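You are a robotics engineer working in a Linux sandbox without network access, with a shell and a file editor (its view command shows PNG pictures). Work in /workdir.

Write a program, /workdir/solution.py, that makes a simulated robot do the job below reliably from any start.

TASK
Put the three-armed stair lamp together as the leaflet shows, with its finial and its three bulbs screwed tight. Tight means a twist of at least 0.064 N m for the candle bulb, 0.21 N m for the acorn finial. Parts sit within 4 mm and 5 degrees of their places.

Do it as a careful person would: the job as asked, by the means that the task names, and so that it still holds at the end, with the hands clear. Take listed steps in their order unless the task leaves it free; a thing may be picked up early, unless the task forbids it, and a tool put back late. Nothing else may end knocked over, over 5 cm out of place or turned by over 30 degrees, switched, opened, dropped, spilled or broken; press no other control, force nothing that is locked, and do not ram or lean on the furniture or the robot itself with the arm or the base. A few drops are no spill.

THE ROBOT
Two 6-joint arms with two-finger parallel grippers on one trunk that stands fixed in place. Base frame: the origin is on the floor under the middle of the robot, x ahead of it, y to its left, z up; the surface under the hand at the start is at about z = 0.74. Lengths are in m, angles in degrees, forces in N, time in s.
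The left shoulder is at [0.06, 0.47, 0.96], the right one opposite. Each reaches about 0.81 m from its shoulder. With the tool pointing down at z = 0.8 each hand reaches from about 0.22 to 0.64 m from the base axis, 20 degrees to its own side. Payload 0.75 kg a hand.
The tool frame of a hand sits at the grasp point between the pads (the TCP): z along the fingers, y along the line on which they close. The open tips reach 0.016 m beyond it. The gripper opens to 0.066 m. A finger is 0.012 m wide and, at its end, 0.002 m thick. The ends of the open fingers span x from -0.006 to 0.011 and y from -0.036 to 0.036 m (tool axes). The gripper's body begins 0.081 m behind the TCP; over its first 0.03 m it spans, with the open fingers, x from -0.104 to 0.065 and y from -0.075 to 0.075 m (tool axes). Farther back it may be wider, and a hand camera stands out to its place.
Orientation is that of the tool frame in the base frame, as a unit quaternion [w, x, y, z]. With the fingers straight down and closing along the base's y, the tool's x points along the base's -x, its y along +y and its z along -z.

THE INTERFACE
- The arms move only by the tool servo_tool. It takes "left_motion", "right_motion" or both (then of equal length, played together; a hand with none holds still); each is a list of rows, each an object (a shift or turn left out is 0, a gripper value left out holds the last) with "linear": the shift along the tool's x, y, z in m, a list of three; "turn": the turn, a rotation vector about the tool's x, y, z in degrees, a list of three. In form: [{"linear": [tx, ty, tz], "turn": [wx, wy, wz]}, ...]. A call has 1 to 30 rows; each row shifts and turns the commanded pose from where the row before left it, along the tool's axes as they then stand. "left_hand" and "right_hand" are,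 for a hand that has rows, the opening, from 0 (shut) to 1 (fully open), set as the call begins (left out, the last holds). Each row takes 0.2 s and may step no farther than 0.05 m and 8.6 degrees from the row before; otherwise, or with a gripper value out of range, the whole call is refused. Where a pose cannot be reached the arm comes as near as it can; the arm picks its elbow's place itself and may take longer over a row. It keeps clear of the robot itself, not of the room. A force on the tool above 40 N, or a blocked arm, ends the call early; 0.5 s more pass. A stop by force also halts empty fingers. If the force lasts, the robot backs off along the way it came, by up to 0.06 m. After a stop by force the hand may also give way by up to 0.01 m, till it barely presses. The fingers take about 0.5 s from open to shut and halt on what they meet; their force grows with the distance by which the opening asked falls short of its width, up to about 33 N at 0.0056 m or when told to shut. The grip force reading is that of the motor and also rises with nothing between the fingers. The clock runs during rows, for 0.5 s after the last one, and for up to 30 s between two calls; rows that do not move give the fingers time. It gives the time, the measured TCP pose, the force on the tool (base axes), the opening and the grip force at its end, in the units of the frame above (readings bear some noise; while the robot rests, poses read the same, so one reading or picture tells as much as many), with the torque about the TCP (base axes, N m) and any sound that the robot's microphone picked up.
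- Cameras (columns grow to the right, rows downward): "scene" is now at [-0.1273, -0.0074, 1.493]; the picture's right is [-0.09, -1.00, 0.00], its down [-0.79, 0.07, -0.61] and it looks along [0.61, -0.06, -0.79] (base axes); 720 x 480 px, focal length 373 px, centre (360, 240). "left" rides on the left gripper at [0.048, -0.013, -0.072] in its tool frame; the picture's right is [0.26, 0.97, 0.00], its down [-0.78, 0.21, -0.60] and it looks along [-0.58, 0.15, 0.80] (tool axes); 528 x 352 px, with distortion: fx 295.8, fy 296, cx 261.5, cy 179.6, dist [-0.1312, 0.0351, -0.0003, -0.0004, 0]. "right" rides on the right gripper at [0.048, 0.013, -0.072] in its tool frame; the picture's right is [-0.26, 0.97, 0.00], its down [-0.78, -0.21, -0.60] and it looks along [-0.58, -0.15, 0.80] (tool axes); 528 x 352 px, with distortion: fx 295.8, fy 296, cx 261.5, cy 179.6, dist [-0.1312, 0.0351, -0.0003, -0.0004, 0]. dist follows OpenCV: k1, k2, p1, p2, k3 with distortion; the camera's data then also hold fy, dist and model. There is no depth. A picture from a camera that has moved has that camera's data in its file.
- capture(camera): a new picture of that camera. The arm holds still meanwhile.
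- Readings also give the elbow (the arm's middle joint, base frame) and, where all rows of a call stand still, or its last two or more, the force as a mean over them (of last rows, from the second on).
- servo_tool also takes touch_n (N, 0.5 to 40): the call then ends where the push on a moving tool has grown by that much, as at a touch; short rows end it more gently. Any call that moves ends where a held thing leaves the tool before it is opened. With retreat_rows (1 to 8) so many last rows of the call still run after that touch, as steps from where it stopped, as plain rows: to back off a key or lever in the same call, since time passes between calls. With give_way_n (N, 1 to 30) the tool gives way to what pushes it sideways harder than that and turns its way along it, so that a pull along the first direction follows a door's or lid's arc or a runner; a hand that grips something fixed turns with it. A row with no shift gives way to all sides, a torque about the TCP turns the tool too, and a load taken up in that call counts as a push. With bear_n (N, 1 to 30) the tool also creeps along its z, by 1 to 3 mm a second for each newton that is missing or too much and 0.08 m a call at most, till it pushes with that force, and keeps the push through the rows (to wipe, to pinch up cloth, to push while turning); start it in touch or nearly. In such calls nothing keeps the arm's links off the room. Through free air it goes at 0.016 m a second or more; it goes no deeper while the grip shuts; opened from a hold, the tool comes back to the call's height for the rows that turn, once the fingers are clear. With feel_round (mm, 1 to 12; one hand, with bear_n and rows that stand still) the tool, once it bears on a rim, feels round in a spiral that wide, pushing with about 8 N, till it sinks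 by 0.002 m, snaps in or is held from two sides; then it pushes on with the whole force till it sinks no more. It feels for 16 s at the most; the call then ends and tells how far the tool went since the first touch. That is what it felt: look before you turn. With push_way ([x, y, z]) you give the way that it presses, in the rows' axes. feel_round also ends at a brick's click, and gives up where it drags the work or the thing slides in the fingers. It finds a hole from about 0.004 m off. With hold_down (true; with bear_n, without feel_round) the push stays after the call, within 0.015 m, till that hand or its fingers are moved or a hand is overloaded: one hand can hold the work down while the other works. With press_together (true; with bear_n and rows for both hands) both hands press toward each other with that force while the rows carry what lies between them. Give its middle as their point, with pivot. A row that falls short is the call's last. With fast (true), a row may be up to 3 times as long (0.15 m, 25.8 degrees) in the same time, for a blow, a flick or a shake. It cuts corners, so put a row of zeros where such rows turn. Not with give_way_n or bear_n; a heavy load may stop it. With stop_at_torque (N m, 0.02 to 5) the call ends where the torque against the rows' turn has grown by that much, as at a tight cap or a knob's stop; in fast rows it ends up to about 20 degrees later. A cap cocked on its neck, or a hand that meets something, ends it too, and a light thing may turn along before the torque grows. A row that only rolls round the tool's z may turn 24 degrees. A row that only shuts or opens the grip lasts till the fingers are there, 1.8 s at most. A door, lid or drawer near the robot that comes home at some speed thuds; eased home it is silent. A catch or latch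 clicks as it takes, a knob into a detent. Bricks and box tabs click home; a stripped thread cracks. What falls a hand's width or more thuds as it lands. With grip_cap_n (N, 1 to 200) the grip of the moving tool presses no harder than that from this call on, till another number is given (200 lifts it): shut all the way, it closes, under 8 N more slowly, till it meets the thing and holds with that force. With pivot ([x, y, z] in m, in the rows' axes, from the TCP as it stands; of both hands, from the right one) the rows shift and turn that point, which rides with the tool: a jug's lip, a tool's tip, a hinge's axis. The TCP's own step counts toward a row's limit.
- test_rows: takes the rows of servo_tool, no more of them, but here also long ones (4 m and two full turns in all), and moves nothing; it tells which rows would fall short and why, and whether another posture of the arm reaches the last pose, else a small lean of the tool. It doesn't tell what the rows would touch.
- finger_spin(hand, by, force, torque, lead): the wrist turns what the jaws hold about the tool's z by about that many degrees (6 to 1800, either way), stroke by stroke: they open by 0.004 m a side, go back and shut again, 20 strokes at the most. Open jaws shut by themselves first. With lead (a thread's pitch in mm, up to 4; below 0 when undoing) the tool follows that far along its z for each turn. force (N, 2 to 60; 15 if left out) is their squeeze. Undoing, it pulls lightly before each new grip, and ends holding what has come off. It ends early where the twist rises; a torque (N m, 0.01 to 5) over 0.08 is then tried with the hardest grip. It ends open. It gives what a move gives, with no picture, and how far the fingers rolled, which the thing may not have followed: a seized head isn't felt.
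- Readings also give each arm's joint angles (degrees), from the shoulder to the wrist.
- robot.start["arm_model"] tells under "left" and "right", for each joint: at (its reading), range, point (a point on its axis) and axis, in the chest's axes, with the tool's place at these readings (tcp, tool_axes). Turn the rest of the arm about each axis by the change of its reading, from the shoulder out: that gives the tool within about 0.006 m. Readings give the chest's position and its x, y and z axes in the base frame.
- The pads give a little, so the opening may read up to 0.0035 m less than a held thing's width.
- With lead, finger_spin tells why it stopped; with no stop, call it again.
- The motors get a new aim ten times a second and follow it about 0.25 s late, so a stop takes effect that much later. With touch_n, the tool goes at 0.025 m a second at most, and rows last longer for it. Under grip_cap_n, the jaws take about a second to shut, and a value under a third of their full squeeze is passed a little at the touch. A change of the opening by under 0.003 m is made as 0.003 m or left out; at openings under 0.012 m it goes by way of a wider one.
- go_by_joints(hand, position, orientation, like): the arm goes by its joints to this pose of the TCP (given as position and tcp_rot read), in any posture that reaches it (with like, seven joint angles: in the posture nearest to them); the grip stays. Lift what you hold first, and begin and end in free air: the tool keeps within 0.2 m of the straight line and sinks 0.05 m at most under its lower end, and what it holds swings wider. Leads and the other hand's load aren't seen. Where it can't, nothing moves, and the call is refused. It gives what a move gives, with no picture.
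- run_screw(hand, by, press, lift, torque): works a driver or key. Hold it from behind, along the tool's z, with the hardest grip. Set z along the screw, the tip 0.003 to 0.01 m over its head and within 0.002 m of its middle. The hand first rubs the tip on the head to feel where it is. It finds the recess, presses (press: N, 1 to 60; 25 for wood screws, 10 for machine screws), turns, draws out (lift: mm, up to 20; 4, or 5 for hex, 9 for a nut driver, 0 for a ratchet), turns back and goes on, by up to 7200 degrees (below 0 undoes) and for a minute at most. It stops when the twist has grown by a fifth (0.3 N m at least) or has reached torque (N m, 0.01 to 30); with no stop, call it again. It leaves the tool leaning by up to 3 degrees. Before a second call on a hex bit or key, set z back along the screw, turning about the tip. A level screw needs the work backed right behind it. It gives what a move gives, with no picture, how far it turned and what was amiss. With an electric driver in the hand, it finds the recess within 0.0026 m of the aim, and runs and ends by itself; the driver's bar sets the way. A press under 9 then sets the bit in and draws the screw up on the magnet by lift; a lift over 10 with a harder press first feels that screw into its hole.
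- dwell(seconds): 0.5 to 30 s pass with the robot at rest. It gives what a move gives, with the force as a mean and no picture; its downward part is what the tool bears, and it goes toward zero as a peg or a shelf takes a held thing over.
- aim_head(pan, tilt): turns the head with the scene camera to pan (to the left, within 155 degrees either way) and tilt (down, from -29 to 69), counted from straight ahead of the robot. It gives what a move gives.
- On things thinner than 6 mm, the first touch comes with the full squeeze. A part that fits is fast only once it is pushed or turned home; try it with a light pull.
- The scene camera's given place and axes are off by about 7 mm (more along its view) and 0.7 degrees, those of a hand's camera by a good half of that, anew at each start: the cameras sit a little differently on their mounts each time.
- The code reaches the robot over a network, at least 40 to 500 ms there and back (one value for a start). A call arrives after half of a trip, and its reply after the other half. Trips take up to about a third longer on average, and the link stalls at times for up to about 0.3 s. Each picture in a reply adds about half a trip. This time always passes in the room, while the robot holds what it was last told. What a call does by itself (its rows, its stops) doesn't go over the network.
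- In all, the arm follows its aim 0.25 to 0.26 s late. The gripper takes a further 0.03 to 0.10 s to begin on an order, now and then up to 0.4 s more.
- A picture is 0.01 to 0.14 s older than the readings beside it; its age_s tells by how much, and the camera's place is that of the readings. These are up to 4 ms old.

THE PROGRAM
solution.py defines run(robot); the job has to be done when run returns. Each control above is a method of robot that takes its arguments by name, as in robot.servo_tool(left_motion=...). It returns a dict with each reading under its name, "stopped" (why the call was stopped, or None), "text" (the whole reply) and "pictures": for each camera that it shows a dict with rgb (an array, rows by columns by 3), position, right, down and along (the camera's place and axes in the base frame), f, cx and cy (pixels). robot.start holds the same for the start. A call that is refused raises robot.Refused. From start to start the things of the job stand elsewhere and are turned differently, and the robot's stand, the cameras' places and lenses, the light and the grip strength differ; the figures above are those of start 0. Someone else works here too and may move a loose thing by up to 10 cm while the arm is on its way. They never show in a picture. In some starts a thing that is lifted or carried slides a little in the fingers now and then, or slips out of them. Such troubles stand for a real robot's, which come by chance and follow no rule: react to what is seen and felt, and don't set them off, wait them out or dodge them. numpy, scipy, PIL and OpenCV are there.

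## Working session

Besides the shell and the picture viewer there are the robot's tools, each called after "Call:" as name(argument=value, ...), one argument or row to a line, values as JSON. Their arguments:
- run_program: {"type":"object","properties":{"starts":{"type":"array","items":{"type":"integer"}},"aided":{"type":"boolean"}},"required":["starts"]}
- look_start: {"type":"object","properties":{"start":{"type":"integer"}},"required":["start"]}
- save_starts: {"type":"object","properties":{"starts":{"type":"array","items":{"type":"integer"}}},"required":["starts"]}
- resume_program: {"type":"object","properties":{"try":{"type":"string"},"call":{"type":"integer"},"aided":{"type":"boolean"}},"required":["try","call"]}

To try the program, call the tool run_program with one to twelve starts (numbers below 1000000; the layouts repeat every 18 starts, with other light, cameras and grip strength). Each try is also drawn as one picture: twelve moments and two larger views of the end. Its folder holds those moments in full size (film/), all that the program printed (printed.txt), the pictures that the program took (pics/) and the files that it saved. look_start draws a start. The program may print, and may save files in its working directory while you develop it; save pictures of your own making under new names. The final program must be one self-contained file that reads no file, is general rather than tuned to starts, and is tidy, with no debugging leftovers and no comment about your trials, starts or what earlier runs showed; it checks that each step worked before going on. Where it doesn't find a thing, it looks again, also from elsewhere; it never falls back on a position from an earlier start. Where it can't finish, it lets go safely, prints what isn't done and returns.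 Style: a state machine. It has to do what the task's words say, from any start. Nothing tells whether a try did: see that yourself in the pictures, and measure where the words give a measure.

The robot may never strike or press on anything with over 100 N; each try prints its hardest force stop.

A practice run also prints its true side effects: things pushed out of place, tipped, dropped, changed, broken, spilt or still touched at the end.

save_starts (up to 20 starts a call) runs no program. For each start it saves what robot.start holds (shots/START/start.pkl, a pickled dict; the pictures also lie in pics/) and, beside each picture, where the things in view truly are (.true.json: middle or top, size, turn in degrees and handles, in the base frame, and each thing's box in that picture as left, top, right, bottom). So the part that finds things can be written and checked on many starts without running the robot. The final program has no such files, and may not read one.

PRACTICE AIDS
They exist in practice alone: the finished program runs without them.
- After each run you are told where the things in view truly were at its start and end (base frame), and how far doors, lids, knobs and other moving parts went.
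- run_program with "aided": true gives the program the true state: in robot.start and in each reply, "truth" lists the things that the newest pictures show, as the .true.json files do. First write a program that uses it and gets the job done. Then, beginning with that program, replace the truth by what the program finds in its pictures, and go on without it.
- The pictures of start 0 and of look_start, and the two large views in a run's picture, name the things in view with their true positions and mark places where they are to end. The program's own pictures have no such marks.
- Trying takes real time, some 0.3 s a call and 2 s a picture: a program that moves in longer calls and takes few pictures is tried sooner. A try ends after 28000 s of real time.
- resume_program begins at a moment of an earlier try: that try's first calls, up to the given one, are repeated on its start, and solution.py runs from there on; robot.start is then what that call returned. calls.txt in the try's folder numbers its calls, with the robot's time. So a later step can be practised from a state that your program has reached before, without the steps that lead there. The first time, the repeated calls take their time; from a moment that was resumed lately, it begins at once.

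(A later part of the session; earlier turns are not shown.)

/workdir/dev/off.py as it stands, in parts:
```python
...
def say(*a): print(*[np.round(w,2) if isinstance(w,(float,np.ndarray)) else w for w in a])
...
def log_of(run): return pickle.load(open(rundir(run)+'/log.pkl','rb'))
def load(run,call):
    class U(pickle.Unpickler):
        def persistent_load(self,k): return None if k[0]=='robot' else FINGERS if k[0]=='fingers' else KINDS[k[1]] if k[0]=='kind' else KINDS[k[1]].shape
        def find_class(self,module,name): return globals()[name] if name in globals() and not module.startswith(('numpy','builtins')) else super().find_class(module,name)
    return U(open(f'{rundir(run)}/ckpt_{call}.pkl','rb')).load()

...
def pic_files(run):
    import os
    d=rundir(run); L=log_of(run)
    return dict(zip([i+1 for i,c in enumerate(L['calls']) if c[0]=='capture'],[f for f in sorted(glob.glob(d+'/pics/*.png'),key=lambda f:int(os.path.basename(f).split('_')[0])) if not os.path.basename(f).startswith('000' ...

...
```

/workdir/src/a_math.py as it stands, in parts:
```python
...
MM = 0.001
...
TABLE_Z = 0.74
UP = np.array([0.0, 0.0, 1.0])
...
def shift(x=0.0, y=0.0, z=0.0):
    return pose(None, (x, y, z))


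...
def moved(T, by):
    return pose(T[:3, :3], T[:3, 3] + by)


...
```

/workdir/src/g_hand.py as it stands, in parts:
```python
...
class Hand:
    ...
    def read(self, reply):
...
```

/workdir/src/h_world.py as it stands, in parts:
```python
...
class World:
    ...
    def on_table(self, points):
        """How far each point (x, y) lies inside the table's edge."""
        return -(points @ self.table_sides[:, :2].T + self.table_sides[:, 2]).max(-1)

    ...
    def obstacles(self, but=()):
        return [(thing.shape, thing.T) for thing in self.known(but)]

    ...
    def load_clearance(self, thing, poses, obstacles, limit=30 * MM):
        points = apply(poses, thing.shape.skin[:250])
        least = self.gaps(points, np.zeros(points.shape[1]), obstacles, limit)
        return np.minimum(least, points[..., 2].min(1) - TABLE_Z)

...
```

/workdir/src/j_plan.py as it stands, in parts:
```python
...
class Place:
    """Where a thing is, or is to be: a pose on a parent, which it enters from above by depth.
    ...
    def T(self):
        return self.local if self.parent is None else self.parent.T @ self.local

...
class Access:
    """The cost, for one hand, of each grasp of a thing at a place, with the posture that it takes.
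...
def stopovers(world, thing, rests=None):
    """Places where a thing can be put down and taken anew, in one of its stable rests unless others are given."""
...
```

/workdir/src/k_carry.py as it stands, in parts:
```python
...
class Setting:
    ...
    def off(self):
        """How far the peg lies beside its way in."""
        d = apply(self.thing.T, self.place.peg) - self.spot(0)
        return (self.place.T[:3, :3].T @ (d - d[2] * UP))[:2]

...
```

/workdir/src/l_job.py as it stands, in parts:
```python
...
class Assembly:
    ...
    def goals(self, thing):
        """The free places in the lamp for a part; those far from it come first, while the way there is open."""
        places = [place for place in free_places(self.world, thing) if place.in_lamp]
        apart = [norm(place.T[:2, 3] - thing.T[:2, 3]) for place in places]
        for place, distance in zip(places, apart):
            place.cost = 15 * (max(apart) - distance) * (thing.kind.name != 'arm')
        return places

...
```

Call:
run_program(
  starts=[132,133,134,135,136,137,138,139,140,141,142,143],
  aided=true,
)

```text
start 132: the program ran to its end; ended at 1731 s after 1011 calls; force stops 0; side effects: none; picture: runs/037_start132/film.png
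truly, at the start (base frame, m): lamp foot middle [0.492, -0.005, 0.834], turned -99.0 degrees; lamp arm middle [0.416, 0.457, 0.759], turned -101.0 degrees; fluted shade middle [0.58, -0.196, 0.78], turned 145.0 degrees; lamp arm middle [0.585, 0.418, 0.771], turned 168.0 degrees; fluted shade middle [0.339, -0.21, 0.78], turned -61.0 degrees; lamp arm middle [0.514, 0.215, 0.785], turned 2.0 degrees; fluted shade middle [0.478, -0.452, 0.78], turned -169.0 degrees; hub cover middle [0.365, 0.249, 0.754], turned -149.0 degrees; turned column middle [0.307, 0.388, 0.77], turned 160.0 degrees; candle bulb middle [0.323, -0.365, 0.753], turned 103.0 degrees; candle bulb middle [0.534, -0.321, 0.753], turned -10.0 degrees; candle bulb middle [0.334, -0.037, 0.753], turned -89.0 degrees; acorn finial middle [0.331, 0.1, 0.754], turned 144.0 degrees; arm holder middle [0.506, 0.295, 0.757], turned -88.0 degrees; leaflet middle [0.693, 0.131, 0.873], turned -89.0 degrees; bulb holder middle [0.44, -0.25, 0.75], turned -90.0 degrees
truly, at the end (base frame, m): lamp foot middle [0.346, 0.094, 0.834], turned -104.0 degrees; lamp arm middle [0.418, 0.075, 0.824], turned -15.0 degrees; fluted shade middle [0.269, 0.017, 0.865], turned 173.0 degrees; lamp arm middle [0.325, 0.165, 0.824], turned 107.0 degrees; fluted shade middle [0.451, 0.066, 0.865], turned 150.0 degrees; lamp arm middle [0.294, 0.042, 0.824], turned -135.0 degrees; fluted shade middle [0.314, 0.199, 0.865], turned 56.0 degrees; hub cover middle [0.346, 0.094, 0.842], turned -114.0 degrees; turned column middle [0.346, 0.095, 0.886], turned 126.0 degrees; candle bulb middle [0.452, 0.066, 0.879], turned -133.0 degrees; candle bulb middle [0.269, 0.017, 0.879], turned -39.0 degrees; candle bulb middle [0.314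, 0.199, 0.879], turned 21.0 degrees; acorn finial middle [0.346, 0.094, 0.935], turned 133.0 degrees; bulb holder middle [0.44, -0.25, 0.75], turned -90.0 degrees; arm holder middle [0.506, 0.295, 0.757], turned -88.0 degrees
Setback: the finial lies otherwise than it seemed.
The lamp is together.

start 133: the program ran to its end; ended at 2044 s after 1106 calls; force stops 0; side effects: none; picture: runs/037_start133/film.png
truly, at the start (base frame, m): lamp foot middle [0.515, 0.154, 0.834], turned -9.0 degrees; lamp arm middle [0.63, 0.538, 0.771], turned -162.0 degrees; fluted shade middle [0.572, -0.051, 0.78], turned -132.0 degrees; lamp arm middle [0.412, 0.298, 0.771], turned 23.0 degrees; fluted shade middle [0.556, -0.307, 0.78], turned -179.0 degrees; lamp arm middle [0.473, 0.57, 0.771], turned -31.0 degrees; fluted shade middle [0.404, -0.154, 0.78], turned 168.0 degrees; hub cover middle [0.377, 0.146, 0.754], turned 89.0 degrees; turned column middle [0.401, 0.421, 0.77], turned -34.0 degrees; candle bulb middle [0.412, -0.071, 0.753], turned -103.0 degrees; candle bulb middle [0.433, 0.015, 0.753], turned -66.0 degrees; candle bulb middle [0.356, 0.025, 0.753], turned 70.0 degrees; acorn finial middle [0.494, 0.02, 0.754], turned -180.0 degrees; bulb holder middle [0.49, -0.15, 0.75], turned -90.0 degrees; arm holder middle [0.538, 0.396, 0.757], turned -91.0 degrees; leaflet middle [0.737, 0.207, 0.873], turned -87.0 degrees
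truly, at the end (base frame, m): lamp foot middle [0.417, 0.216, 0.834], turned -12.0 degrees; lamp arm middle [0.432, 0.288, 0.824], turned 78.0 degrees; fluted shade middle [0.498, 0.142, 0.865], turned -69.0 degrees; lamp arm middle [0.471, 0.166, 0.824], turned -43.0 degrees; fluted shade middle [0.313, 0.184, 0.865], turned -44.0 degrees; lamp arm middle [0.346, 0.194, 0.824], turned -164.0 degrees; fluted shade middle [0.438, 0.322, 0.865], turned 94.0 degrees; hub cover middle [0.417, 0.215, 0.842], turned 162.0 degrees; turned column middle [0.417, 0.216, 0.886], turned -62.0 degrees; candle bulb middle [0.312, 0.184, 0.879], turned -112.0 degrees; candle bulb middle [0.439, 0.322, 0.879], turned 34.0 degrees; candle bulb middle [0.497, 0.142, 0.879], turned 63.0 degrees; acorn finial middle [0.417, 0.216, 0.935], turned -31.0 degrees; arm holder middle [0.538, 0.396, 0.757], turned -91.0 degrees
Setback: there is no way to move the arm.
Setback: there is no way to move the arm.
Setback: there is no way to move the arm.
Setback: there is no way to move the arm.
Setback: there is no way to move the arm.
Setback: there is no way to move the arm.
The lamp is together.

start 134: the program ran to its end; ended at 1711 s after 1018 calls; force stops 0; side effects: none; picture: runs/037_start134/film.png
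truly, at the start (base frame, m): lamp foot middle [0.435, 0.135, 0.834], turned 19.0 degrees; lamp arm middle [0.537, 0.522, 0.763], turned -33.0 degrees; fluted shade middle [0.301, -0.3, 0.78], turned 53.0 degrees; lamp arm middle [0.457, 0.431, 0.785], turned -6.0 degrees; fluted shade middle [0.43, -0.363, 0.78], turned -46.0 degrees; lamp arm middle [0.449, 0.352, 0.785], turned -6.0 degrees; fluted shade middle [0.585, -0.209, 0.78], turned -167.0 degrees; hub cover middle [0.286, 0.31, 0.754], turned -52.0 degrees; turned column middle [0.306, 0.501, 0.77], turned 174.0 degrees; candle bulb middle [0.478, -0.206, 0.753], turned 137.0 degrees; candle bulb middle [0.411, -0.28, 0.753], turned -77.0 degrees; candle bulb middle [0.27, 0.052, 0.753], turned 135.0 degrees; acorn finial middle [0.308, -0.166, 0.754], turned 39.0 degrees; bulb holder middle [0.39, -0.15, 0.75], turned -90.0 degrees; leaflet middle [0.654, 0.13, 0.873], turned -90.0 degrees
truly, at the end (base frame, m): lamp foot middle [0.328, 0.111, 0.834], turned 16.0 degrees; lamp arm middle [0.308, 0.182, 0.824], turned 105.0 degrees; fluted shade middle [0.435, 0.086, 0.865], turned -95.0 degrees; lamp arm middle [0.277, 0.057, 0.824], turned -133.0 degrees; fluted shade middle [0.299, 0.215, 0.865], turned 104.0 degrees; lamp arm middle [0.4, 0.094, 0.824], turned -13.0 degrees; fluted shade middle [0.254, 0.032, 0.865], turned -134.0 degrees; hub cover middle [0.328, 0.11, 0.842], turned -140.0 degrees; turned column middle [0.328, 0.111, 0.886], turned 113.0 degrees; candle bulb middle [0.299, 0.216, 0.879], turned -158.0 degrees; candle bulb middle [0.434, 0.086, 0.879], turned -81.0 degrees; candle bulb middle [0.253, 0.031, 0.879], turned -123.0 degrees; acorn finial middle [0.328, 0.111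, 0.935], turned 148.0 degrees; arm holder middle [0.451, 0.432, 0.757], turned -96.0 degrees; bulb holder middle [0.389, -0.149, 0.75], turned -90.0 degrees
The lamp is together.

start 135: the program ran to its end; ended at 1564 s after 930 calls; force stops 0; side effects: none; picture: runs/037_start135/film.png
truly, at the start (base frame, m): lamp foot middle [0.498, 0.066, 0.834], turned -100.0 degrees; lamp arm middle [0.444, 0.505, 0.771], turned 42.0 degrees; fluted shade middle [0.526, -0.126, 0.78], turned 11.0 degrees; lamp arm middle [0.47, 0.339, 0.785], turned -16.0 degrees; fluted shade middle [0.422, -0.416, 0.78], turned -81.0 degrees; lamp arm middle [0.448, 0.262, 0.785], turned -16.0 degrees; fluted shade middle [0.691, -0.336, 0.78], turned -44.0 degrees; hub cover middle [0.33, 0.017, 0.754], turned -82.0 degrees; turned column middle [0.608, 0.377, 0.77], turned -19.0 degrees; candle bulb middle [0.631, -0.231, 0.753], turned -69.0 degrees; candle bulb middle [0.376, -0.093, 0.753], turned 72.0 degrees; candle bulb middle [0.522, -0.332, 0.753], turned 49.0 degrees; acorn finial middle [0.314, -0.211, 0.754], turned 9.0 degrees; bulb holder middle [0.44, -0.25, 0.75], turned -90.0 degrees; arm holder middle [0.465, 0.34, 0.757], turned -106.0 degrees; leaflet middle [0.704, 0.03, 0.873], turned -90.0 degrees
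truly, at the end (base frame, m): lamp foot middle [0.339, 0.088, 0.834], turned -98.0 degrees; lamp arm middle [0.293, 0.031, 0.824], turned -128.0 degrees; fluted shade middle [0.271, 0.004, 0.865], turned 47.0 degrees; lamp arm middle [0.412, 0.079, 0.824], turned -7.0 degrees; fluted shade middle [0.447, 0.076, 0.865], turned 151.0 degrees; lamp arm middle [0.312, 0.157, 0.824], turned 111.0 degrees; fluted shade middle [0.3, 0.19, 0.865], turned -69.0 degrees; hub cover middle [0.339, 0.089, 0.842], turned -151.0 degrees; turned column middle [0.339, 0.088, 0.886], turned -59.0 degrees; candle bulb middle [0.271, 0.003, 0.879], turned -46.0 degrees; candle bulb middle [0.447, 0.075, 0.879], turned -83.0 degrees; candle bulb middle [0.3, 0.19, 0.879], turned -155.0 degrees; acorn finial middle [0.339, 0.088, 0.935], turned 125.0 degrees; arm holder middle [0.465, 0.342, 0.757], turned -106.0 degrees; bulb holder middle [0.44, -0.25, 0.75], turned -90.0 degrees
The lamp is together.

start 136: the program ran to its end; ended at 1832 s after 1176 calls; force stops 0; side effects: none; picture: runs/037_start136/film.png
truly, at the start (base frame, m): lamp foot middle [0.51, 0.002, 0.834], turned 15.0 degrees; lamp arm middle [0.613, 0.447, 0.771], turned 81.0 degrees; fluted shade middle [0.64, -0.414, 0.78], turned 10.0 degrees; lamp arm middle [0.548, 0.281, 0.779], turned -3.0 degrees; fluted shade middle [0.598, -0.155, 0.78], turned 125.0 degrees; lamp arm middle [0.379, 0.46, 0.771], turned -2.0 degrees; fluted shade middle [0.715, -0.272, 0.78], turned -140.0 degrees; hub cover middle [0.397, 0.161, 0.754], turned 4.0 degrees; turned column middle [0.594, 0.137, 0.77], turned 32.0 degrees; candle bulb middle [0.481, -0.384, 0.753], turned -81.0 degrees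; candle bulb middle [0.599, -0.316, 0.753], turned 67.0 degrees; candle bulb middle [0.412, -0.248, 0.753], turned -130.0 degrees; acorn finial middle [0.386, 0.032, 0.754], turned -123.0 degrees; arm holder middle [0.511, 0.338, 0.757], turned -90.0 degrees; bulb holder middle [0.49, -0.25, 0.75], turned -90.0 degrees; leaflet middle [0.751, 0.043, 0.873], turned -90.0 degrees
truly, at the end (base frame, m): lamp foot middle [0.383, 0.157, 0.834], turned 22.0 degrees; lamp arm middle [0.355, 0.225, 0.824], turned 113.0 degrees; fluted shade middle [0.341, 0.257, 0.865], turned -91.0 degrees; lamp arm middle [0.456, 0.148, 0.825], turned -7.0 degrees; fluted shade middle [0.316, 0.07, 0.865], turned 179.0 degrees; lamp arm middle [0.338, 0.098, 0.824], turned -127.0 degrees; fluted shade middle [0.491, 0.144, 0.866], turned -69.0 degrees; hub cover middle [0.384, 0.157, 0.842], turned 164.0 degrees; turned column middle [0.383, 0.157, 0.886], turned 15.0 degrees; candle bulb middle [0.341, 0.258, 0.879], turned 46.0 degrees; candle bulb middle [0.317, 0.07, 0.879], turned -52.0 degrees; candle bulb middle [0.491, 0.144, 0.879], turned -122.0 degrees; acorn finial middle [0.383, 0.157, 0.935], turned 123.0 degrees; arm holder middle [0.511, 0.338, 0.757], turned -90.0 degrees; bulb holder middle [0.49, -0.25, 0.75], turned -90.0 degrees
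Setback: the left hand was stopped: stopped in row 6 (left hand): the held thing left the tool; the commanded pose is now the measured one.
Setback: the left hand was stopped: stopped in row 7 (left hand): the held thing left the tool; the commanded pose is now the measured one.
Setback: the finial does not find its way in.
The lamp is together.

start 137: the program ran to its end; ended at 1916 s after 1137 calls; force stops 0; side effects: none; picture: runs/037_start137/film.png
truly, at the start (base frame, m): lamp foot middle [0.413, 0.089, 0.834], turned 88.0 degrees; lamp arm middle [0.495, 0.467, 0.763], turned -72.0 degrees; fluted shade middle [0.358, -0.08, 0.78], turned 3.0 degrees; lamp arm middle [0.507, 0.318, 0.785], turned -1.0 degrees; fluted shade middle [0.554, -0.215, 0.78], turned 153.0 degrees; lamp arm middle [0.505, 0.238, 0.785], turned -1.0 degrees; fluted shade middle [0.348, -0.42, 0.78], turned 53.0 degrees; hub cover middle [0.353, 0.274, 0.754], turned -93.0 degrees; turned column middle [0.294, 0.093, 0.77], turned -70.0 degrees; candle bulb middle [0.484, -0.02, 0.753], turned -102.0 degrees; candle bulb middle [0.457, -0.069, 0.753], turned 138.0 degrees; candle bulb middle [0.735, -0.26, 0.753], turned 132.0 degrees; acorn finial middle [0.355, -0.202, 0.754], turned 28.0 degrees; bulb holder middle [0.44, -0.25, 0.75], turned -90.0 degrees; arm holder middle [0.501, 0.318, 0.757], turned -91.0 degrees; leaflet middle [0.688, 0.058, 0.873], turned -90.0 degrees
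truly, at the end (base frame, m): lamp foot middle [0.366, 0.137, 0.834], turned 82.0 degrees; lamp arm middle [0.413, 0.195, 0.825], turned 51.0 degrees; fluted shade middle [0.435, 0.222, 0.865], turned -64.0 degrees; lamp arm middle [0.293, 0.148, 0.824], turned 171.0 degrees; fluted shade middle [0.259, 0.153, 0.865], turned -95.0 degrees; lamp arm middle [0.396, 0.07, 0.824], turned -67.0 degrees; fluted shade middle [0.409, 0.038, 0.865], turned -118.0 degrees; hub cover middle [0.367, 0.137, 0.842], turned 165.0 degrees; turned column middle [0.366, 0.137, 0.886], turned -45.0 degrees; candle bulb middle [0.41, 0.037, 0.879], turned -61.0 degrees; candle bulb middle [0.435, 0.222, 0.879], turned 46.0 degrees; candle bulb middle [0.259, 0.154, 0.879], turned -131.0 degrees; acorn finial middle [0.366, 0.137, 0.935], turned 139.0 degrees; arm holder middle [0.501, 0.318, 0.757], turned -91.0 degrees; bulb holder middle [0.44, -0.25, 0.75], turned -90.0 degrees
The lamp is together.

start 138: the program ran to its end; ended at 5138 s after 2083 calls; force stops 0; side effects: none; picture: runs/037_start138/film.png
truly, at the start (base frame, m): lamp foot middle [0.413, 0.08, 0.834], turned 115.0 degrees; lamp arm middle [0.428, 0.544, 0.771], turned -140.0 degrees; fluted shade middle [0.259, -0.119, 0.78], turned -97.0 degrees; lamp arm middle [0.437, 0.368, 0.785], turned -6.0 degrees; fluted shade middle [0.583, -0.216, 0.78], turned -152.0 degrees; lamp arm middle [0.538, 0.481, 0.771], turned -85.0 degrees; fluted shade middle [0.288, -0.267, 0.78], turned 153.0 degrees; hub cover middle [0.286, 0.348, 0.754], turned -104.0 degrees; turned column middle [0.278, 0.246, 0.77], turned 36.0 degrees; candle bulb middle [0.51, -0.362, 0.753], turned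 -180.0 degrees; candle bulb middle [0.264, -0.004, 0.753], turned 108.0 degrees; candle bulb middle [0.487, -0.231, 0.753], turned 167.0 degrees; acorn finial middle [0.352, -0.362, 0.754], turned -91.0 degrees; leaflet middle [0.641, 0.078, 0.873], turned -92.0 degrees; bulb holder middle [0.39, -0.2, 0.75], turned -90.0 degrees; arm holder middle [0.431, 0.369, 0.757], turned -96.0 degrees
truly, at the end (base frame, m): lamp foot middle [0.314, 0.08, 0.834], turned 117.0 degrees; lamp arm middle [0.376, 0.039, 0.824], turned -34.0 degrees; fluted shade middle [0.511, -0.208, 0.767], turned -2.0 degrees; lamp arm middle [0.248, 0.046, 0.824], turned -153.0 degrees; fluted shade middle [0.216, 0.03, 0.865], turned -96.0 degrees; lamp arm middle [0.319, 0.153, 0.825], turned 86.0 degrees; fluted shade middle [0.405, 0.02, 0.865], turned 14.0 degrees; hub cover middle [0.313, 0.079, 0.842], turned -105.0 degrees; turned column middle [0.314, 0.08, 0.886], turned 21.0 degrees; candle bulb middle [0.405, 0.019, 0.879], turned -131.0 degrees; candle bulb middle [0.217, 0.03, 0.879], turned 125.0 degrees; candle bulb middle [0.322, 0.188, 0.879], turned -148.0 degrees; acorn finial middle [0.314, 0.08, 0.935], turned 174.0 degrees; arm holder middle [0.431, 0.369, 0.757], turned -96.0 degrees; bulb holder middle [0.388, -0.201, 0.75], turned -90.0 degrees
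Setback: the right hand has run into something.
Setback: the right hand has run into something.
Not done: shade.

start 139: the program ran to its end; ended at 1566 s after 991 calls; force stops 0; side effects: none; picture: runs/037_start139/film.png
truly, at the start (base frame, m): lamp foot middle [0.487, 0.113, 0.834], turned -99.0 degrees; lamp arm middle [0.561, 0.499, 0.779], turned -92.0 degrees; fluted shade middle [0.335, 0.03, 0.78], turned -22.0 degrees; lamp arm middle [0.352, 0.285, 0.771], turned -129.0 degrees; fluted shade middle [0.329, -0.257, 0.78], turned 63.0 degrees; lamp arm middle [0.521, 0.279, 0.779], turned 4.0 degrees; fluted shade middle [0.555, -0.056, 0.78], turned -90.0 degrees; hub cover middle [0.311, 0.136, 0.754], turned -87.0 degrees; turned column middle [0.35, 0.422, 0.77], turned 72.0 degrees; candle bulb middle [0.465, -0.038, 0.753], turned 172.0 degrees; candle bulb middle [0.343, -0.072, 0.753], turned -15.0 degrees; candle bulb middle [0.343, -0.155, 0.753], turned -65.0 degrees; acorn finial middle [0.456, -0.387, 0.754], turned -22.0 degrees; bulb holder middle [0.44, -0.2, 0.75], turned -90.0 degrees; arm holder middle [0.503, 0.386, 0.757], turned -83.0 degrees; leaflet middle [0.704, 0.08, 0.873], turned -90.0 degrees
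truly, at the end (base frame, m): lamp foot middle [0.343, 0.101, 0.834], turned -99.0 degrees; lamp arm middle [0.296, 0.045, 0.824], turned -130.0 degrees; fluted shade middle [0.307, 0.203, 0.865], turned 117.0 degrees; lamp arm middle [0.416, 0.089, 0.824], turned -10.0 degrees; fluted shade middle [0.451, 0.083, 0.865], turned -96.0 degrees; lamp arm middle [0.318, 0.171, 0.824], turned 110.0 degrees; fluted shade middle [0.274, 0.017, 0.865], turned -117.0 degrees; hub cover middle [0.344, 0.102, 0.842], turned 164.0 degrees; turned column middle [0.344, 0.101, 0.886], turned 14.0 degrees; candle bulb middle [0.306, 0.204, 0.879], turned -117.0 degrees; candle bulb middle [0.273, 0.018, 0.879], turned -18.0 degrees; candle bulb middle [0.451, 0.082, 0.879], turned -108.0 degrees; acorn finial middle [0.343, 0.101, 0.935], turned -178.0 degrees; arm holder middle [0.505, 0.38, 0.757], turned -83.0 degrees; bulb holder middle [0.44, -0.2, 0.75], turned -90.0 degrees
Setback: the fingers did not close on the arm as they should.
Setback: the fingers did not close on the arm as they should.
The lamp is together.

start 140: the program ran to its end; ended at 1659 s after 1009 calls; force stops 0; side effects: none; picture: runs/037_start140/film.png
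truly, at the start (base frame, m): lamp foot middle [0.476, -0.004, 0.834], turned 156.0 degrees; lamp arm middle [0.522, 0.422, 0.771], turned 166.0 degrees; fluted shade middle [0.524, -0.15, 0.78], turned -123.0 degrees; lamp arm middle [0.514, 0.291, 0.785], turned -3.0 degrees; fluted shade middle [0.523, -0.308, 0.78], turned -3.0 degrees; lamp arm middle [0.519, 0.201, 0.765], turned 133.0 degrees; fluted shade middle [0.346, -0.181, 0.78], turned -178.0 degrees; hub cover middle [0.348, 0.252, 0.754], turned 81.0 degrees; turned column middle [0.329, 0.427, 0.77], turned 95.0 degrees; candle bulb middle [0.72, -0.294, 0.753], turned -75.0 degrees; candle bulb middle [0.315, 0.061, 0.753], turned -146.0 degrees; candle bulb middle [0.333, -0.331, 0.753], turned 114.0 degrees; acorn finial middle [0.585, -0.228, 0.754], turned -31.0 degrees; bulb holder middle [0.44, -0.25, 0.75], turned -90.0 degrees; arm holder middle [0.509, 0.291, 0.757], turned -93.0 degrees; leaflet middle [0.701, 0.022, 0.873], turned -90.0 degrees
truly, at the end (base frame, m): lamp foot middle [0.335, 0.061, 0.834], turned 147.0 degrees; lamp arm middle [0.302, 0.127, 0.824], turned 117.0 degrees; fluted shade middle [0.273, -0.028, 0.865], turned 112.0 degrees; lamp arm middle [0.293, 0.0, 0.824], turned -125.0 degrees; fluted shade middle [0.443, 0.053, 0.865], turned 154.0 degrees; lamp arm middle [0.409, 0.056, 0.824], turned -4.0 degrees; fluted shade middle [0.286, 0.158, 0.865], turned 41.0 degrees; hub cover middle [0.335, 0.06, 0.842], turned 107.0 degrees; turned column middle [0.335, 0.06, 0.886], turned 48.0 degrees; candle bulb middle [0.273, -0.029, 0.879], turned 69.0 degrees; candle bulb middle [0.444, 0.053, 0.879], turned -43.0 degrees; candle bulb middle [0.286, 0.158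, 0.879], turned -146.0 degrees; acorn finial middle [0.335, 0.061, 0.935], turned 124.0 degrees; bulb holder middle [0.44, -0.25, 0.75], turned -90.0 degrees; arm holder middle [0.509, 0.291, 0.757], turned -93.0 degrees
Setback: the bulb is not where it was.
The lamp is together.

start 141: the program ran to its end; ended at 2067 s after 1290 calls; force stops 0; side effects: none; picture: runs/037_start141/film.png
truly, at the start (base frame, m): lamp foot middle [0.446, 0.074, 0.834], turned 4.0 degrees; lamp arm middle [0.316, 0.454, 0.771], turned -10.0 degrees; fluted shade middle [0.308, -0.09, 0.78], turned 114.0 degrees; lamp arm middle [0.45, 0.342, 0.785], turned 0.0 degrees; fluted shade middle [0.267, -0.307, 0.78], turned -42.0 degrees; lamp arm middle [0.453, 0.17, 0.759], turned 174.0 degrees; fluted shade middle [0.623, -0.351, 0.78], turned 56.0 degrees; hub cover middle [0.268, 0.2, 0.754], turned -171.0 degrees; turned column middle [0.456, 0.567, 0.77], turned 90.0 degrees; candle bulb middle [0.45, -0.046, 0.753], turned -109.0 degrees; candle bulb middle [0.579, -0.201, 0.753], turned -20.0 degrees; candle bulb middle [0.41, -0.374, 0.753], turned -109.0 degrees; acorn finial middle [0.382, -0.046, 0.754], turned -99.0 degrees; bulb holder middle [0.39, -0.2, 0.75], turned -90.0 degrees; arm holder middle [0.444, 0.342, 0.757], turned -90.0 degrees; leaflet middle [0.654, 0.08, 0.873], turned -90.0 degrees
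truly, at the end (base frame, m): lamp foot middle [0.321, 0.101, 0.834], turned -3.0 degrees; lamp arm middle [0.255, 0.068, 0.825], turned -154.0 degrees; fluted shade middle [0.326, 0.21, 0.865], turned -112.0 degrees; lamp arm middle [0.324, 0.175, 0.824], turned 87.0 degrees; fluted shade middle [0.411, 0.04, 0.865], turned 179.0 degrees; lamp arm middle [0.382, 0.06, 0.824], turned -34.0 degrees; fluted shade middle [0.223, 0.052, 0.865], turned 113.0 degrees; hub cover middle [0.32, 0.101, 0.842], turned -179.0 degrees; turned column middle [0.32, 0.101, 0.886], turned 20.0 degrees; candle bulb middle [0.326, 0.21, 0.879], turned 39.0 degrees; candle bulb middle [0.411, 0.04, 0.879], turned -63.0 degrees; candle bulb middle [0.223, 0.052, 0.879], turned -175.0 degrees; acorn finial middle [0.321, 0.101, 0.935], turned -87.0 degrees; arm holder middle [0.444, 0.342, 0.757], turned -90.0 degrees; bulb holder middle [0.39, -0.2, 0.75], turned -90.0 degrees
Setback: the finial is not where it was.
Setback: the finial does not find its way in.
Setback: the finial does not find its way in.
The lamp is together.

start 142: the program ran to its end; ended at 1685 s after 1042 calls; force stops 0; side effects: none; picture: runs/037_start142/film.png
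truly, at the start (base frame, m): lamp foot middle [0.47, 0.019, 0.834], turned -4.0 degrees; lamp arm middle [0.487, 0.461, 0.771], turned 104.0 degrees; fluted shade middle [0.349, -0.119, 0.78], turned -75.0 degrees; lamp arm middle [0.533, 0.263, 0.779], turned 64.0 degrees; fluted shade middle [0.584, -0.273, 0.78], turned -172.0 degrees; lamp arm middle [0.363, 0.443, 0.771], turned 21.0 degrees; fluted shade middle [0.383, -0.4, 0.78], turned -89.0 degrees; hub cover middle [0.335, 0.265, 0.754], turned -157.0 degrees; turned column middle [0.299, 0.102, 0.77], turned 32.0 degrees; candle bulb middle [0.648, -0.394, 0.753], turned 136.0 degrees; candle bulb middle [0.549, -0.156, 0.753], turned -31.0 degrees; candle bulb middle [0.31, -0.277, 0.753], turned 93.0 degrees; acorn finial middle [0.333, 0.0, 0.754], turned 106.0 degrees; bulb holder middle [0.44, -0.25, 0.75], turned -90.0 degrees; arm holder middle [0.489, 0.3, 0.757], turned -90.0 degrees; leaflet middle [0.704, 0.03, 0.873], turned -90.0 degrees
truly, at the end (base frame, m): lamp foot middle [0.352, 0.129, 0.834], turned 3.0 degrees; lamp arm middle [0.418, 0.097, 0.824], turned -26.0 degrees; fluted shade middle [0.348, 0.239, 0.865], turned 90.0 degrees; lamp arm middle [0.289, 0.09, 0.824], turned -148.0 degrees; fluted shade middle [0.449, 0.081, 0.865], turned -48.0 degrees; lamp arm middle [0.349, 0.203, 0.824], turned 92.0 degrees; fluted shade middle [0.26, 0.072, 0.865], turned 119.0 degrees; hub cover middle [0.352, 0.129, 0.842], turned -171.0 degrees; turned column middle [0.352, 0.13, 0.886], turned -50.0 degrees; candle bulb middle [0.259, 0.072, 0.879], turned 0.0 degrees; candle bulb middle [0.348, 0.238, 0.879], turned 93.0 degrees; candle bulb middle [0.45, 0.081, 0.879], turned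 -109.0 degrees; acorn finial middle [0.352, 0.129, 0.935], turned 151.0 degrees; arm holder middle [0.489, 0.3, 0.757], turned -90.0 degrees; bulb holder middle [0.44, -0.25, 0.75], turned -90.0 degrees
Setback: the left arm did not get where it was sent: stopped (left hand): the held thing left the tool; the commanded pose is now the measured one.
Setback: the left hand was stopped: stopped in row 6 (left hand): the held thing left the tool; the commanded pose is now the measured one.
Setback: the bulb is not where it was.
The lamp is together.

start 143: the program ran to its end; ended at 2072 s after 1307 calls; force stops 0; side effects: none; picture: runs/037_start143/film.png
truly, at the start (base frame, m): lamp foot middle [0.381, -0.095, 0.834], turned -90.0 degrees; lamp arm middle [0.493, 0.416, 0.771], turned -13.0 degrees; fluted shade middle [0.507, -0.127, 0.78], turned -63.0 degrees; lamp arm middle [0.49, 0.043, 0.771], turned -171.0 degrees; fluted shade middle [0.709, -0.311, 0.78], turned -50.0 degrees; lamp arm middle [0.481, 0.188, 0.785], turned -1.0 degrees; fluted shade middle [0.558, -0.33, 0.78], turned 129.0 degrees; hub cover middle [0.33, 0.073, 0.754], turned 82.0 degrees; turned column middle [0.33, 0.163, 0.77], turned 176.0 degrees; candle bulb middle [0.329, -0.298, 0.753], turned -87.0 degrees; candle bulb middle [0.6, -0.428, 0.753], turned 126.0 degrees; candle bulb middle [0.368, -0.409, 0.753], turned 139.0 degrees; acorn finial middle [0.325, -0.207, 0.754], turned -93.0 degrees; bulb holder middle [0.44, -0.3, 0.75], turned -90.0 degrees; arm holder middle [0.477, 0.268, 0.757], turned -91.0 degrees; leaflet middle [0.678, 0.019, 0.873], turned -93.0 degrees
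truly, at the end (base frame, m): lamp foot middle [0.318, 0.057, 0.834], turned -95.0 degrees; lamp arm middle [0.275, -0.004, 0.824], turned -125.0 degrees; fluted shade middle [0.273, 0.156, 0.865], turned -19.0 degrees; lamp arm middle [0.287, 0.124, 0.824], turned 114.0 degrees; fluted shade middle [0.426, 0.051, 0.865], turned 13.0 degrees; lamp arm middle [0.391, 0.052, 0.824], turned -3.0 degrees; fluted shade middle [0.254, -0.033, 0.865], turned 135.0 degrees; hub cover middle [0.317, 0.057, 0.842], turned 78.0 degrees; turned column middle [0.318, 0.057, 0.886], turned 151.0 degrees; candle bulb middle [0.273, 0.156, 0.879], turned -109.0 degrees; candle bulb middle [0.255, -0.033, 0.879], turned -44.0 degrees; candle bulb middle [0.427, 0.05, 0.879], turned -68.0 degrees; acorn finial middle [0.318, 0.057, 0.935], turned -157.0 degrees; bulb holder middle [0.44, -0.3, 0.75], turned -90.0 degrees; arm holder middle [0.477, 0.268, 0.757], turned -91.0 degrees
Setback: the left arm did not get where it was sent: stopped (left hand): the held thing left the tool; the commanded pose is now the measured one.
Setback: the shade does not seem to sit in its place.
Setback: no room to set the shade in as it is held.
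Setback: the shade cannot be set down as it is held.
Setback: no room to set the shade in as it is held.
Setback: the shade cannot be set down as it is held.
The lamp is together.
```

```bash
cd /workdir
python3 dev/brief.py 037_start138 | cut -c1-200 | awk '$1>850' | head -44
```

```text
== 037_start138 2083
```

```bash
cd /workdir && python3 dev/brief.py 037_start133 037_start136 037_start139 037_start141 037_start143 | grep -E '==|!!' | cut -c1-420
```

```text
== 037_start133 1106
140 site [420. 210.] cost 21.67 False ['arm'] !!140 there is no way to move the arm
143 site [420. 210.] cost 21.67 False ['arm'] !!143 there is no way to move the arm
167 site [420. 210.] cost 21.67 False ['arm'] !!167 there is no way to move the arm
191 site [420. 210.] cost 21.67 False ['arm'] !!191 there is no way to move the arm
194 site [420. 210.] cost 21.68 False ['arm'] !!194 there is no way to move the arm
254 site [420. 210.] cost 21.68 False ['arm'] !!254 there is no way to move the arm
== 037_start136 1176
112 foot 3 l p30 y315 c0.4 !!129 the left hand was stopped: stopped in row 6 (left hand): the h
158 arm 9 l p25 y180 c0.58 !!170 the left hand was stopped: stopped in row 7 (left hand): the h
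447 finial 15 r p-75 y180 c1.08 ->foot(378,160) c2.95 !!526 the finial does not find its way in ->foot(378,159) c3.15 relT [-1.63 -0.73 9.61] lean 1/0
== 037_start139 991
222 arm 9 l p25 y180 c2.3 !!233 the fingers did not close on the arm as they should
239 arm 9 l p25 y180 c3.08 !!247 the fingers did not close on the arm as they should
== 037_start141 1290
470 finial 15 r p60 y0 c1.02 !!476 the finial is not where it was
513 finial 15 r p-75 y180 c1.27 ->foot(319,103) c3.0 !!582 the finial does not find its way in ->foot(319,103) c3.56 !!642 the finial does not find its way in ->None(480,-226) c1.86 relT  lean 91/93
== 037_start143 1307
172 arm 8 l p25 y180 c1.01 ->foot(274,148) c1.49 !!187 the left arm did not get where it was sent: stopped (left hand
951 shade 6 r p0 y45 c0.01 ->arm(242,-36) c0.0 relF [-1.21 -3.99 2.82] lean 1/18 !!991 the shade does not seem to sit in its place
994 shade 5 r p-45 y285 c0.93 ->arm(262,160) c1.03 !!1051 no room to set the shade in as it is held !!1053 the shade cannot be set down as it is held ->None(460,-110) c0.96 relT  lean 88/88
1075 shade 4 r p-45 y225 c1.08 ->arm(279,167) c2.07 !!1118 no room to set the shade in as it is held !!1124 the shade cannot be set down as it is held ->None(275,-230) c0.38 relT  lean 88/88
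```

```bash
cd /workdir && python3 dev/brief.py 037_start138 | cut -c1-220 | awk '$1+0>800' | head -30; python3 dev/brief.py 037_start138 | wc -l; python3 dev/lg.py 037_start138 1150 1200 | cut -c1-160 | head -50
```

```text
803 shade 4 r p-30 y45 c0.3 ->arm(408,24) c0.51 relT [-2.64 1.95 -3.02] lean 1/0 !!863 the right hand has run into something [survey 864] !!887 the right hand has run into something [survey 888]
27
1154 STATE choose_job
1154 STATE inspect
1156 find shade 6 1.06 False [ 591.1  -246.69  769.32]
1156 STATE choose_job
1156 STATE make_room
1156 STATE rake
1156 rake shade right 66.0 [ 0. 35.  0.] [ 17.29  51.14  57.58   7.7   70.16 -72.2 ]
1164 STATE choose_job
1164 STATE inspect
1166 find shade 6 0.87 False [ 592.14 -215.37  769.32]
1166 STATE choose_job
1166 STATE make_room
1166 STATE rake
1166 rake shade right 66.0 [  0. -70.   0.] [ 20.23  54.18  51.72   7.41  72.74 -68.81]
1174 STATE choose_job
1174 STATE inspect
1176 find shade 6 0.96 False [ 591.08 -284.82  769.64]
1176 STATE choose_job
1176 STATE make_room
1176 STATE rake
1176 rake shade right 66.0 [ 0. 70.  0.] [ 13.43  49.02  61.89   7.9   68.7  -76.41]
1184 STATE choose_job
1184 STATE inspect
1186 find shade 6 0.86 False [ 589.78 -217.74  768.95]
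1186 STATE choose_job
1186 STATE make_room
1186 STATE rake
1186 rake shade right 66.0 [  0. -35.   0.] [ 20.09  53.44  53.18   7.5   72.08 -69.09]
1196 STATE choose_job
1196 STATE inspect
1198 find shade 6 0.95 False [ 589.57 -251.14  769.41]
1198 STATE choose_job
1198 STATE make_room
1198 STATE rake
1198 rake shade right 66.0 [-35.    60.62   0.  ] [ 19.92  52.97  53.8   -0.01  74.43 -78.27]
```

```bash
cd /workdir && python3 dev/lg.py 037_start138 850 930 | cut -c1-170 | grep -v "choose_job" | head -60; ls runs/037_start138 | grep ckpt | sed 's/ckpt_//;s/.pkl//' | sort -n | awk '$1>780 && $1<1000' | tr '\n' ' '; cat > tmp/t4.py <<'E'
exec(open('/workdir/dev/off.py').read())
run='037_start138'; L=log_of(run); files=pic_files(run)
cs=[c for c in files if 845<c<905]; print(cs)
for c in cs:
    r=L['calls'][c-1][2]
    print(c,list(r['pictures']),[(np.round(t['centre'],3),t.get('tilt')) for t in r.get('truth',[]) if t['name'] in('fluted shade',)])
E
python3 tmp/t4.py
```

```text
850   borne [-2.13 -0.79 -0.18] virtual [ 0.12 -1.79  0.66] tilt [-0.14 -0.36  0.06] F [ 0.    1.83 -1.47] e 0.5
851   seen [-0.95 -0.82  0.49] virtual [ 0.35 -2.16  0.86] tilt [ 0.26 -0.77  0.16] F [ 0.    1.83 -1.47] e 0.5
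852   pressed [-1.68  1.22 -3.86] virtual [ 0.04  0.17 -2.87] tilt [ 0.04  0.33 -0.16] F [0.34 1.27 1.82] e 0.7
853   seen [-1.3   1.79 -3.22] virtual [-0.59  0.48 -3.13] tilt [0.02 0.28 0.06] F [0.34 1.28 1.82] e 0.7
853 STATE let_go
858 released True [-2.64  1.95 -3.02] 1.49 [([0.405, 0.02, 0.865], 14.0, 0, [0.825, 0.906])]
859 STATE fasten
859 STATE make_room
859 STATE rake
859 rake shade right 66.0 [-70.   0.   0.] [12.2  51.03 57.45 -2.04 64.9  16.39]
863 TROUBLE the right hand has run into something
863 STATE recover
864 STATE survey
868 STATE inspect
871 find shade 6 0.86 False [ 654.09 -370.81  780.08]
871 STATE make_room
871 STATE rake
871 rake shade right 66.0 [70.  0.  0.] [ 11.44  40.3   84.74 -13.53  26.91  25.17]
881 STATE inspect
883 find shade 6 0.94 False [ 720.87 -370.41  779.44]
883 STATE make_room
883 STATE rake
883 rake shade right 66.0 [-60.62 -35.     0.  ] [  3.17  55.44  54.66  20.64  46.21 -38.87]
887 TROUBLE the right hand has run into something
887 STATE recover
888 STATE survey
893 STATE inspect
896 find shade 6 1.02 False [ 682.03 -443.57  766.9 ]
896 STATE inspect
898 find shade 6 1.03 False [ 682.17 -443.46  767.46]
898 STATE make_room
898 STATE rake
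898 rake shade right 66.0 [ 0. 70.  0.] [ -8.61  58.94  45.48  22.94  72.21 100.41]
906 STATE inspect
908 find shade 6 0.93 False [ 679.48 -372.95  766.73]
908 STATE make_room
908 STATE rake
908 rake shade right 66.0 [-17.5  -30.31   0.  ] [  1.59  55.58  50.15  13.2   66.94 123.97]
918 STATE inspect
921 find shade 6 0.89 False [ 660.44 -400.34  767.78]
921 STATE make_room
921 STATE rake
921 rake shade right 66.0 [-60.62 -35.     0.  ] [  1.9   55.49  48.87   6.3   72.25 -53.01]
929 STATE inspect
803 859 871 883 898 908 921 931 942 952 963 974 984 994 [849, 851, 853, 858, 859, 868, 871, 874, 883, 886, 893, 896, 898, 901]
849 ['right'] [(array([ 0.63, -0.35,  0.78]), 0), (array([0.22, 0.03, 0.86]), 0), (array([0.4 , 0.02, 0.87]), 1)]
851 ['right'] [(array([ 0.63, -0.35,  0.78]), 0), (array([0.22, 0.03, 0.86]), 0), (array([0.4 , 0.02, 0.87]), 2)]
853 ['right'] [(array([ 0.63, -0.35,  0.78]), 0), (array([0.22, 0.03, 0.86]), 0), (array([0.41, 0.02, 0.86]), 1)]
858 ['right'] [(array([ 0.63, -0.35,  0.78]), 0), (array([0.22, 0.03, 0.86]), 0), (array([0.41, 0.02, 0.86]), 0)]
859 ['scene'] [(array([ 0.63, -0.35,  0.78]), 0), (array([0.22, 0.03, 0.86]), 0), (array([0.41, 0.02, 0.86]), 0)]
868 ['scene'] [(array([ 0.65, -0.38,  0.78]), 0), (array([0.22, 0.03, 0.86]), 0), (array([0.41, 0.02, 0.86]), 0)]
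871 ['right'] [(array([ 0.65, -0.38,  0.78]), 0), (array([0.22, 0.03, 0.86]), 0), (array([0.41, 0.02, 0.86]), 0)]
874 ['right'] [(array([ 0.65, -0.38,  0.78]), 0), (array([0.22, 0.03, 0.86]), 0), (array([0.41, 0.02, 0.86]), 0)]
883 ['right'] [(array([ 0.72, -0.38,  0.78]), 0), (array([0.22, 0.03, 0.86]), 0), (array([0.41, 0.02, 0.86]), 0)]
886 ['right'] [(array([ 0.71, -0.4 ,  0.79]), 26), (array([0.22, 0.03, 0.86]), 0), (array([0.41, 0.02, 0.86]), 0)]
893 ['scene'] [(array([ 0.68, -0.45,  0.77]), 88), (array([0.22, 0.03, 0.86]), 0), (array([0.41, 0.02, 0.86]), 0)]
896 ['right'] [(array([ 0.68, -0.45,  0.77]), 88), (array([0.22, 0.03, 0.86]), 0), (array([0.41, 0.02, 0.86]), 0)]
898 ['right'] [(array([ 0.68, -0.45,  0.77]), 88), (array([0.22, 0.03, 0.86]), 0), (array([0.41, 0.02, 0.86]), 0)]
901 ['right'] [(array([ 0.68, -0.45,  0.77]), 88), (array([0.22, 0.03, 0.86]), 0), (array([0.41, 0.02, 0.86]), 0)]
```

```bash
cd /workdir && cat > tmp/t7.py <<'E'
exec(open('/workdir/dev/off.py').read())
job=load('037_start138',859); w=job.world
for t in w.things: print(t.kind.name,np.round(t.middle/MM),end='; ')
t=w.things[6]; obs=w.obstacles(but=[t]); print()
for name,pl in [('here',t.place)]+[('goal',g) for g in job.goals(t)]+[('stop',s) for s in stopovers(w,t,t.kind.rests[:1])]:
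    say(name,pl.T[:2,3]/MM,[round(float(Access(w,h,t,pl,obs).cost.min()),1) for h in w.hands])
print('x\\y',*[f'{y:8.0f}' for y in np.arange(-180,61,30)])
for x in np.arange(0.24,0.58,0.03):
    row=''
    for y in np.arange(-0.18,0.061,0.03):
        pl=Place(shift(x,y,TABLE_Z)@t.kind.rests[0])
        room=w.load_clearance(t,moved(pl.T,10*MM*UP)[None],obs,50*MM)[0]
        if room<5*MM or w.on_table(np.array([x,y]))<0.035: row+='        .'; continue
        row+=' '+'%8s'%'/'.join('%.0f'%min(Access(w,h,t,pl,obs).cost.min(),99) for h in w.hands)
    print(f'{x:.2f}',row)
E
python3 tmp/t7.py; python3 dev/brief.py 037_start138 | cut -c1-150 | head -26
```

```text
leaflet [644.  84. 873.]; arm holder [430. 373. 757.]; bulb holder [ 394. -197.  750.]; foot [316.  81. 834.]; shade [407.  24. 866.]; shade [219.  31. 865.]; shade [ 633. -348.  780.]; arm [320. 157. 824.]; arm [251.  48. 825.]; arm [379.  42. 825.]; cover [316.  81. 842.]; bulb [408.  23. 880.]; bulb [322. 192. 880.]; bulb [219.  31. 880.]; column [316.  82. 886.]; finial [316.  82. 934.]; 
here [ 632.92 -348.4 ] [inf, 0.0]
goal [322.06 191.21] [0.1, inf]
stop [465. 160.] [0.1, inf]
stop [480. -80.] [inf, 0.1]
stop [315. 580.] [0.1, inf]
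stop [600. 430.] [0.1, inf]
stop [ 315. -380.] [inf, 0.1]
stop [ 510. -230.] [inf, 0.1]
stop [ 495. -395.] [inf, 0.0]
x\y     -180     -150     -120      -90      -60      -30        0       30       60
0.24         .        .        .        .        .        .        .        .        .
0.27         .        .        .        .        .        .        .        .        .
0.30       1/0      1/0      0/0      0/0      0/0      2/0        .        .        .
0.33       2/0      1/0      0/0      1/0      0/0      1/0        .        .        .
0.36         .        .        .        .      1/0      1/0        .        .        .
0.39         .        .        .        .      1/0        .        .        .        .
0.42         .        .        .        .     99/0        .        .        .        .
0.45      99/0     99/0     99/0     99/0     99/0     99/0        .        .        .
0.48      99/0     99/0     99/0     99/0     99/0     99/0      5/1      1/3     0/99
0.51      99/0     99/0     99/0     99/0     99/0     99/1      3/1      1/1     0/99
0.54      99/0        .        .        .        .        .        .        .        .
0.57      99/0        .        .        .        .        .        .        .        .

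== 037_start138 2083
54 site [320. 80.] cost 17.47 False ['bulb']
54 shade 6 r p8 y15 c0.06 ->None(630,-350) c0.02 relT  lean 0/0
83 site [320. 80.] cost 14.56 False ['bulb']
83 bulb 13 r p-52 y180 c2.27 ->bulb holder(394,-197) c1.1 relT [-0.18 -0.06 -0.15] lean 1/0
115 site [320. 80.] cost 12.1 False []
115 foot 3 r p30 y90 c0.3 relT  lean 0/0
139 site [316.36 81.75] cost 17.08 True []
139 arm 7 l p25 y180 c0.5 ->foot(329,190) c1.26 relF [-0.71 1.08 12.64] lean 2/2
178 arm 7 l p20 y180 c0.62 push [2.05 -2.24 1.4 ]
195 arm 8 l p-35 y0 c0.97 ->foot(216,38) c2.2 relT [0.48 -0.02 7.48] lean 2/2
226 arm 8 r p20 y180 c0.62 push [2.07 3.16 1.51]
247 arm 9 l p-25 y0 c2.36 ->foot(404,16) c5.4 relT [1.25 0.12 -3.12] lean 1/2
282 arm 9 l p20 y180 c0.94 push [0.36 -0.5 1.59]
298 cover 10 l p-15 y345 c0.08 ->foot(316,81) c0.29 relT [-0.01 -0.47 1.74] lean 0/0
339 column 14 l p0 y315 c0.01 ->foot(316,81) c0.01 relT [0.3 0.24 2.18] lean 1/0
384 finial 15 r p45 y0 c1.5 ->foot(316,81) c0.84 relT [0.06 -0.78 8.67] lean 1/0
417 finial 15 l p0 y120 c0.19
502 bulb 13 r p8 y150 c0.05 ->arm(217,38) c0.07 relT [0.36 0.23 8.82] lean 0/0
537 bulb 13 r p0 y15 c0.59
583 bulb 11 r p-38 y180 c2.64 ->arm(404,16) c0.71 relT [0.09 -0.1 8.01] lean 1/0
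621 bulb 11 l p0 y120 c5.68
671 bulb 12 r p60 y0 c1.06 ->arm(326,189) c9.42 relT [-0.72 1.13 9.52] lean 0/0
709 bulb 12 l p0 y0 c0.17
764 shade 5 r p8 y30 c0.03 ->arm(217,35) c0.43 relT [0.27 0.44 -2.41] lean 1/0
```

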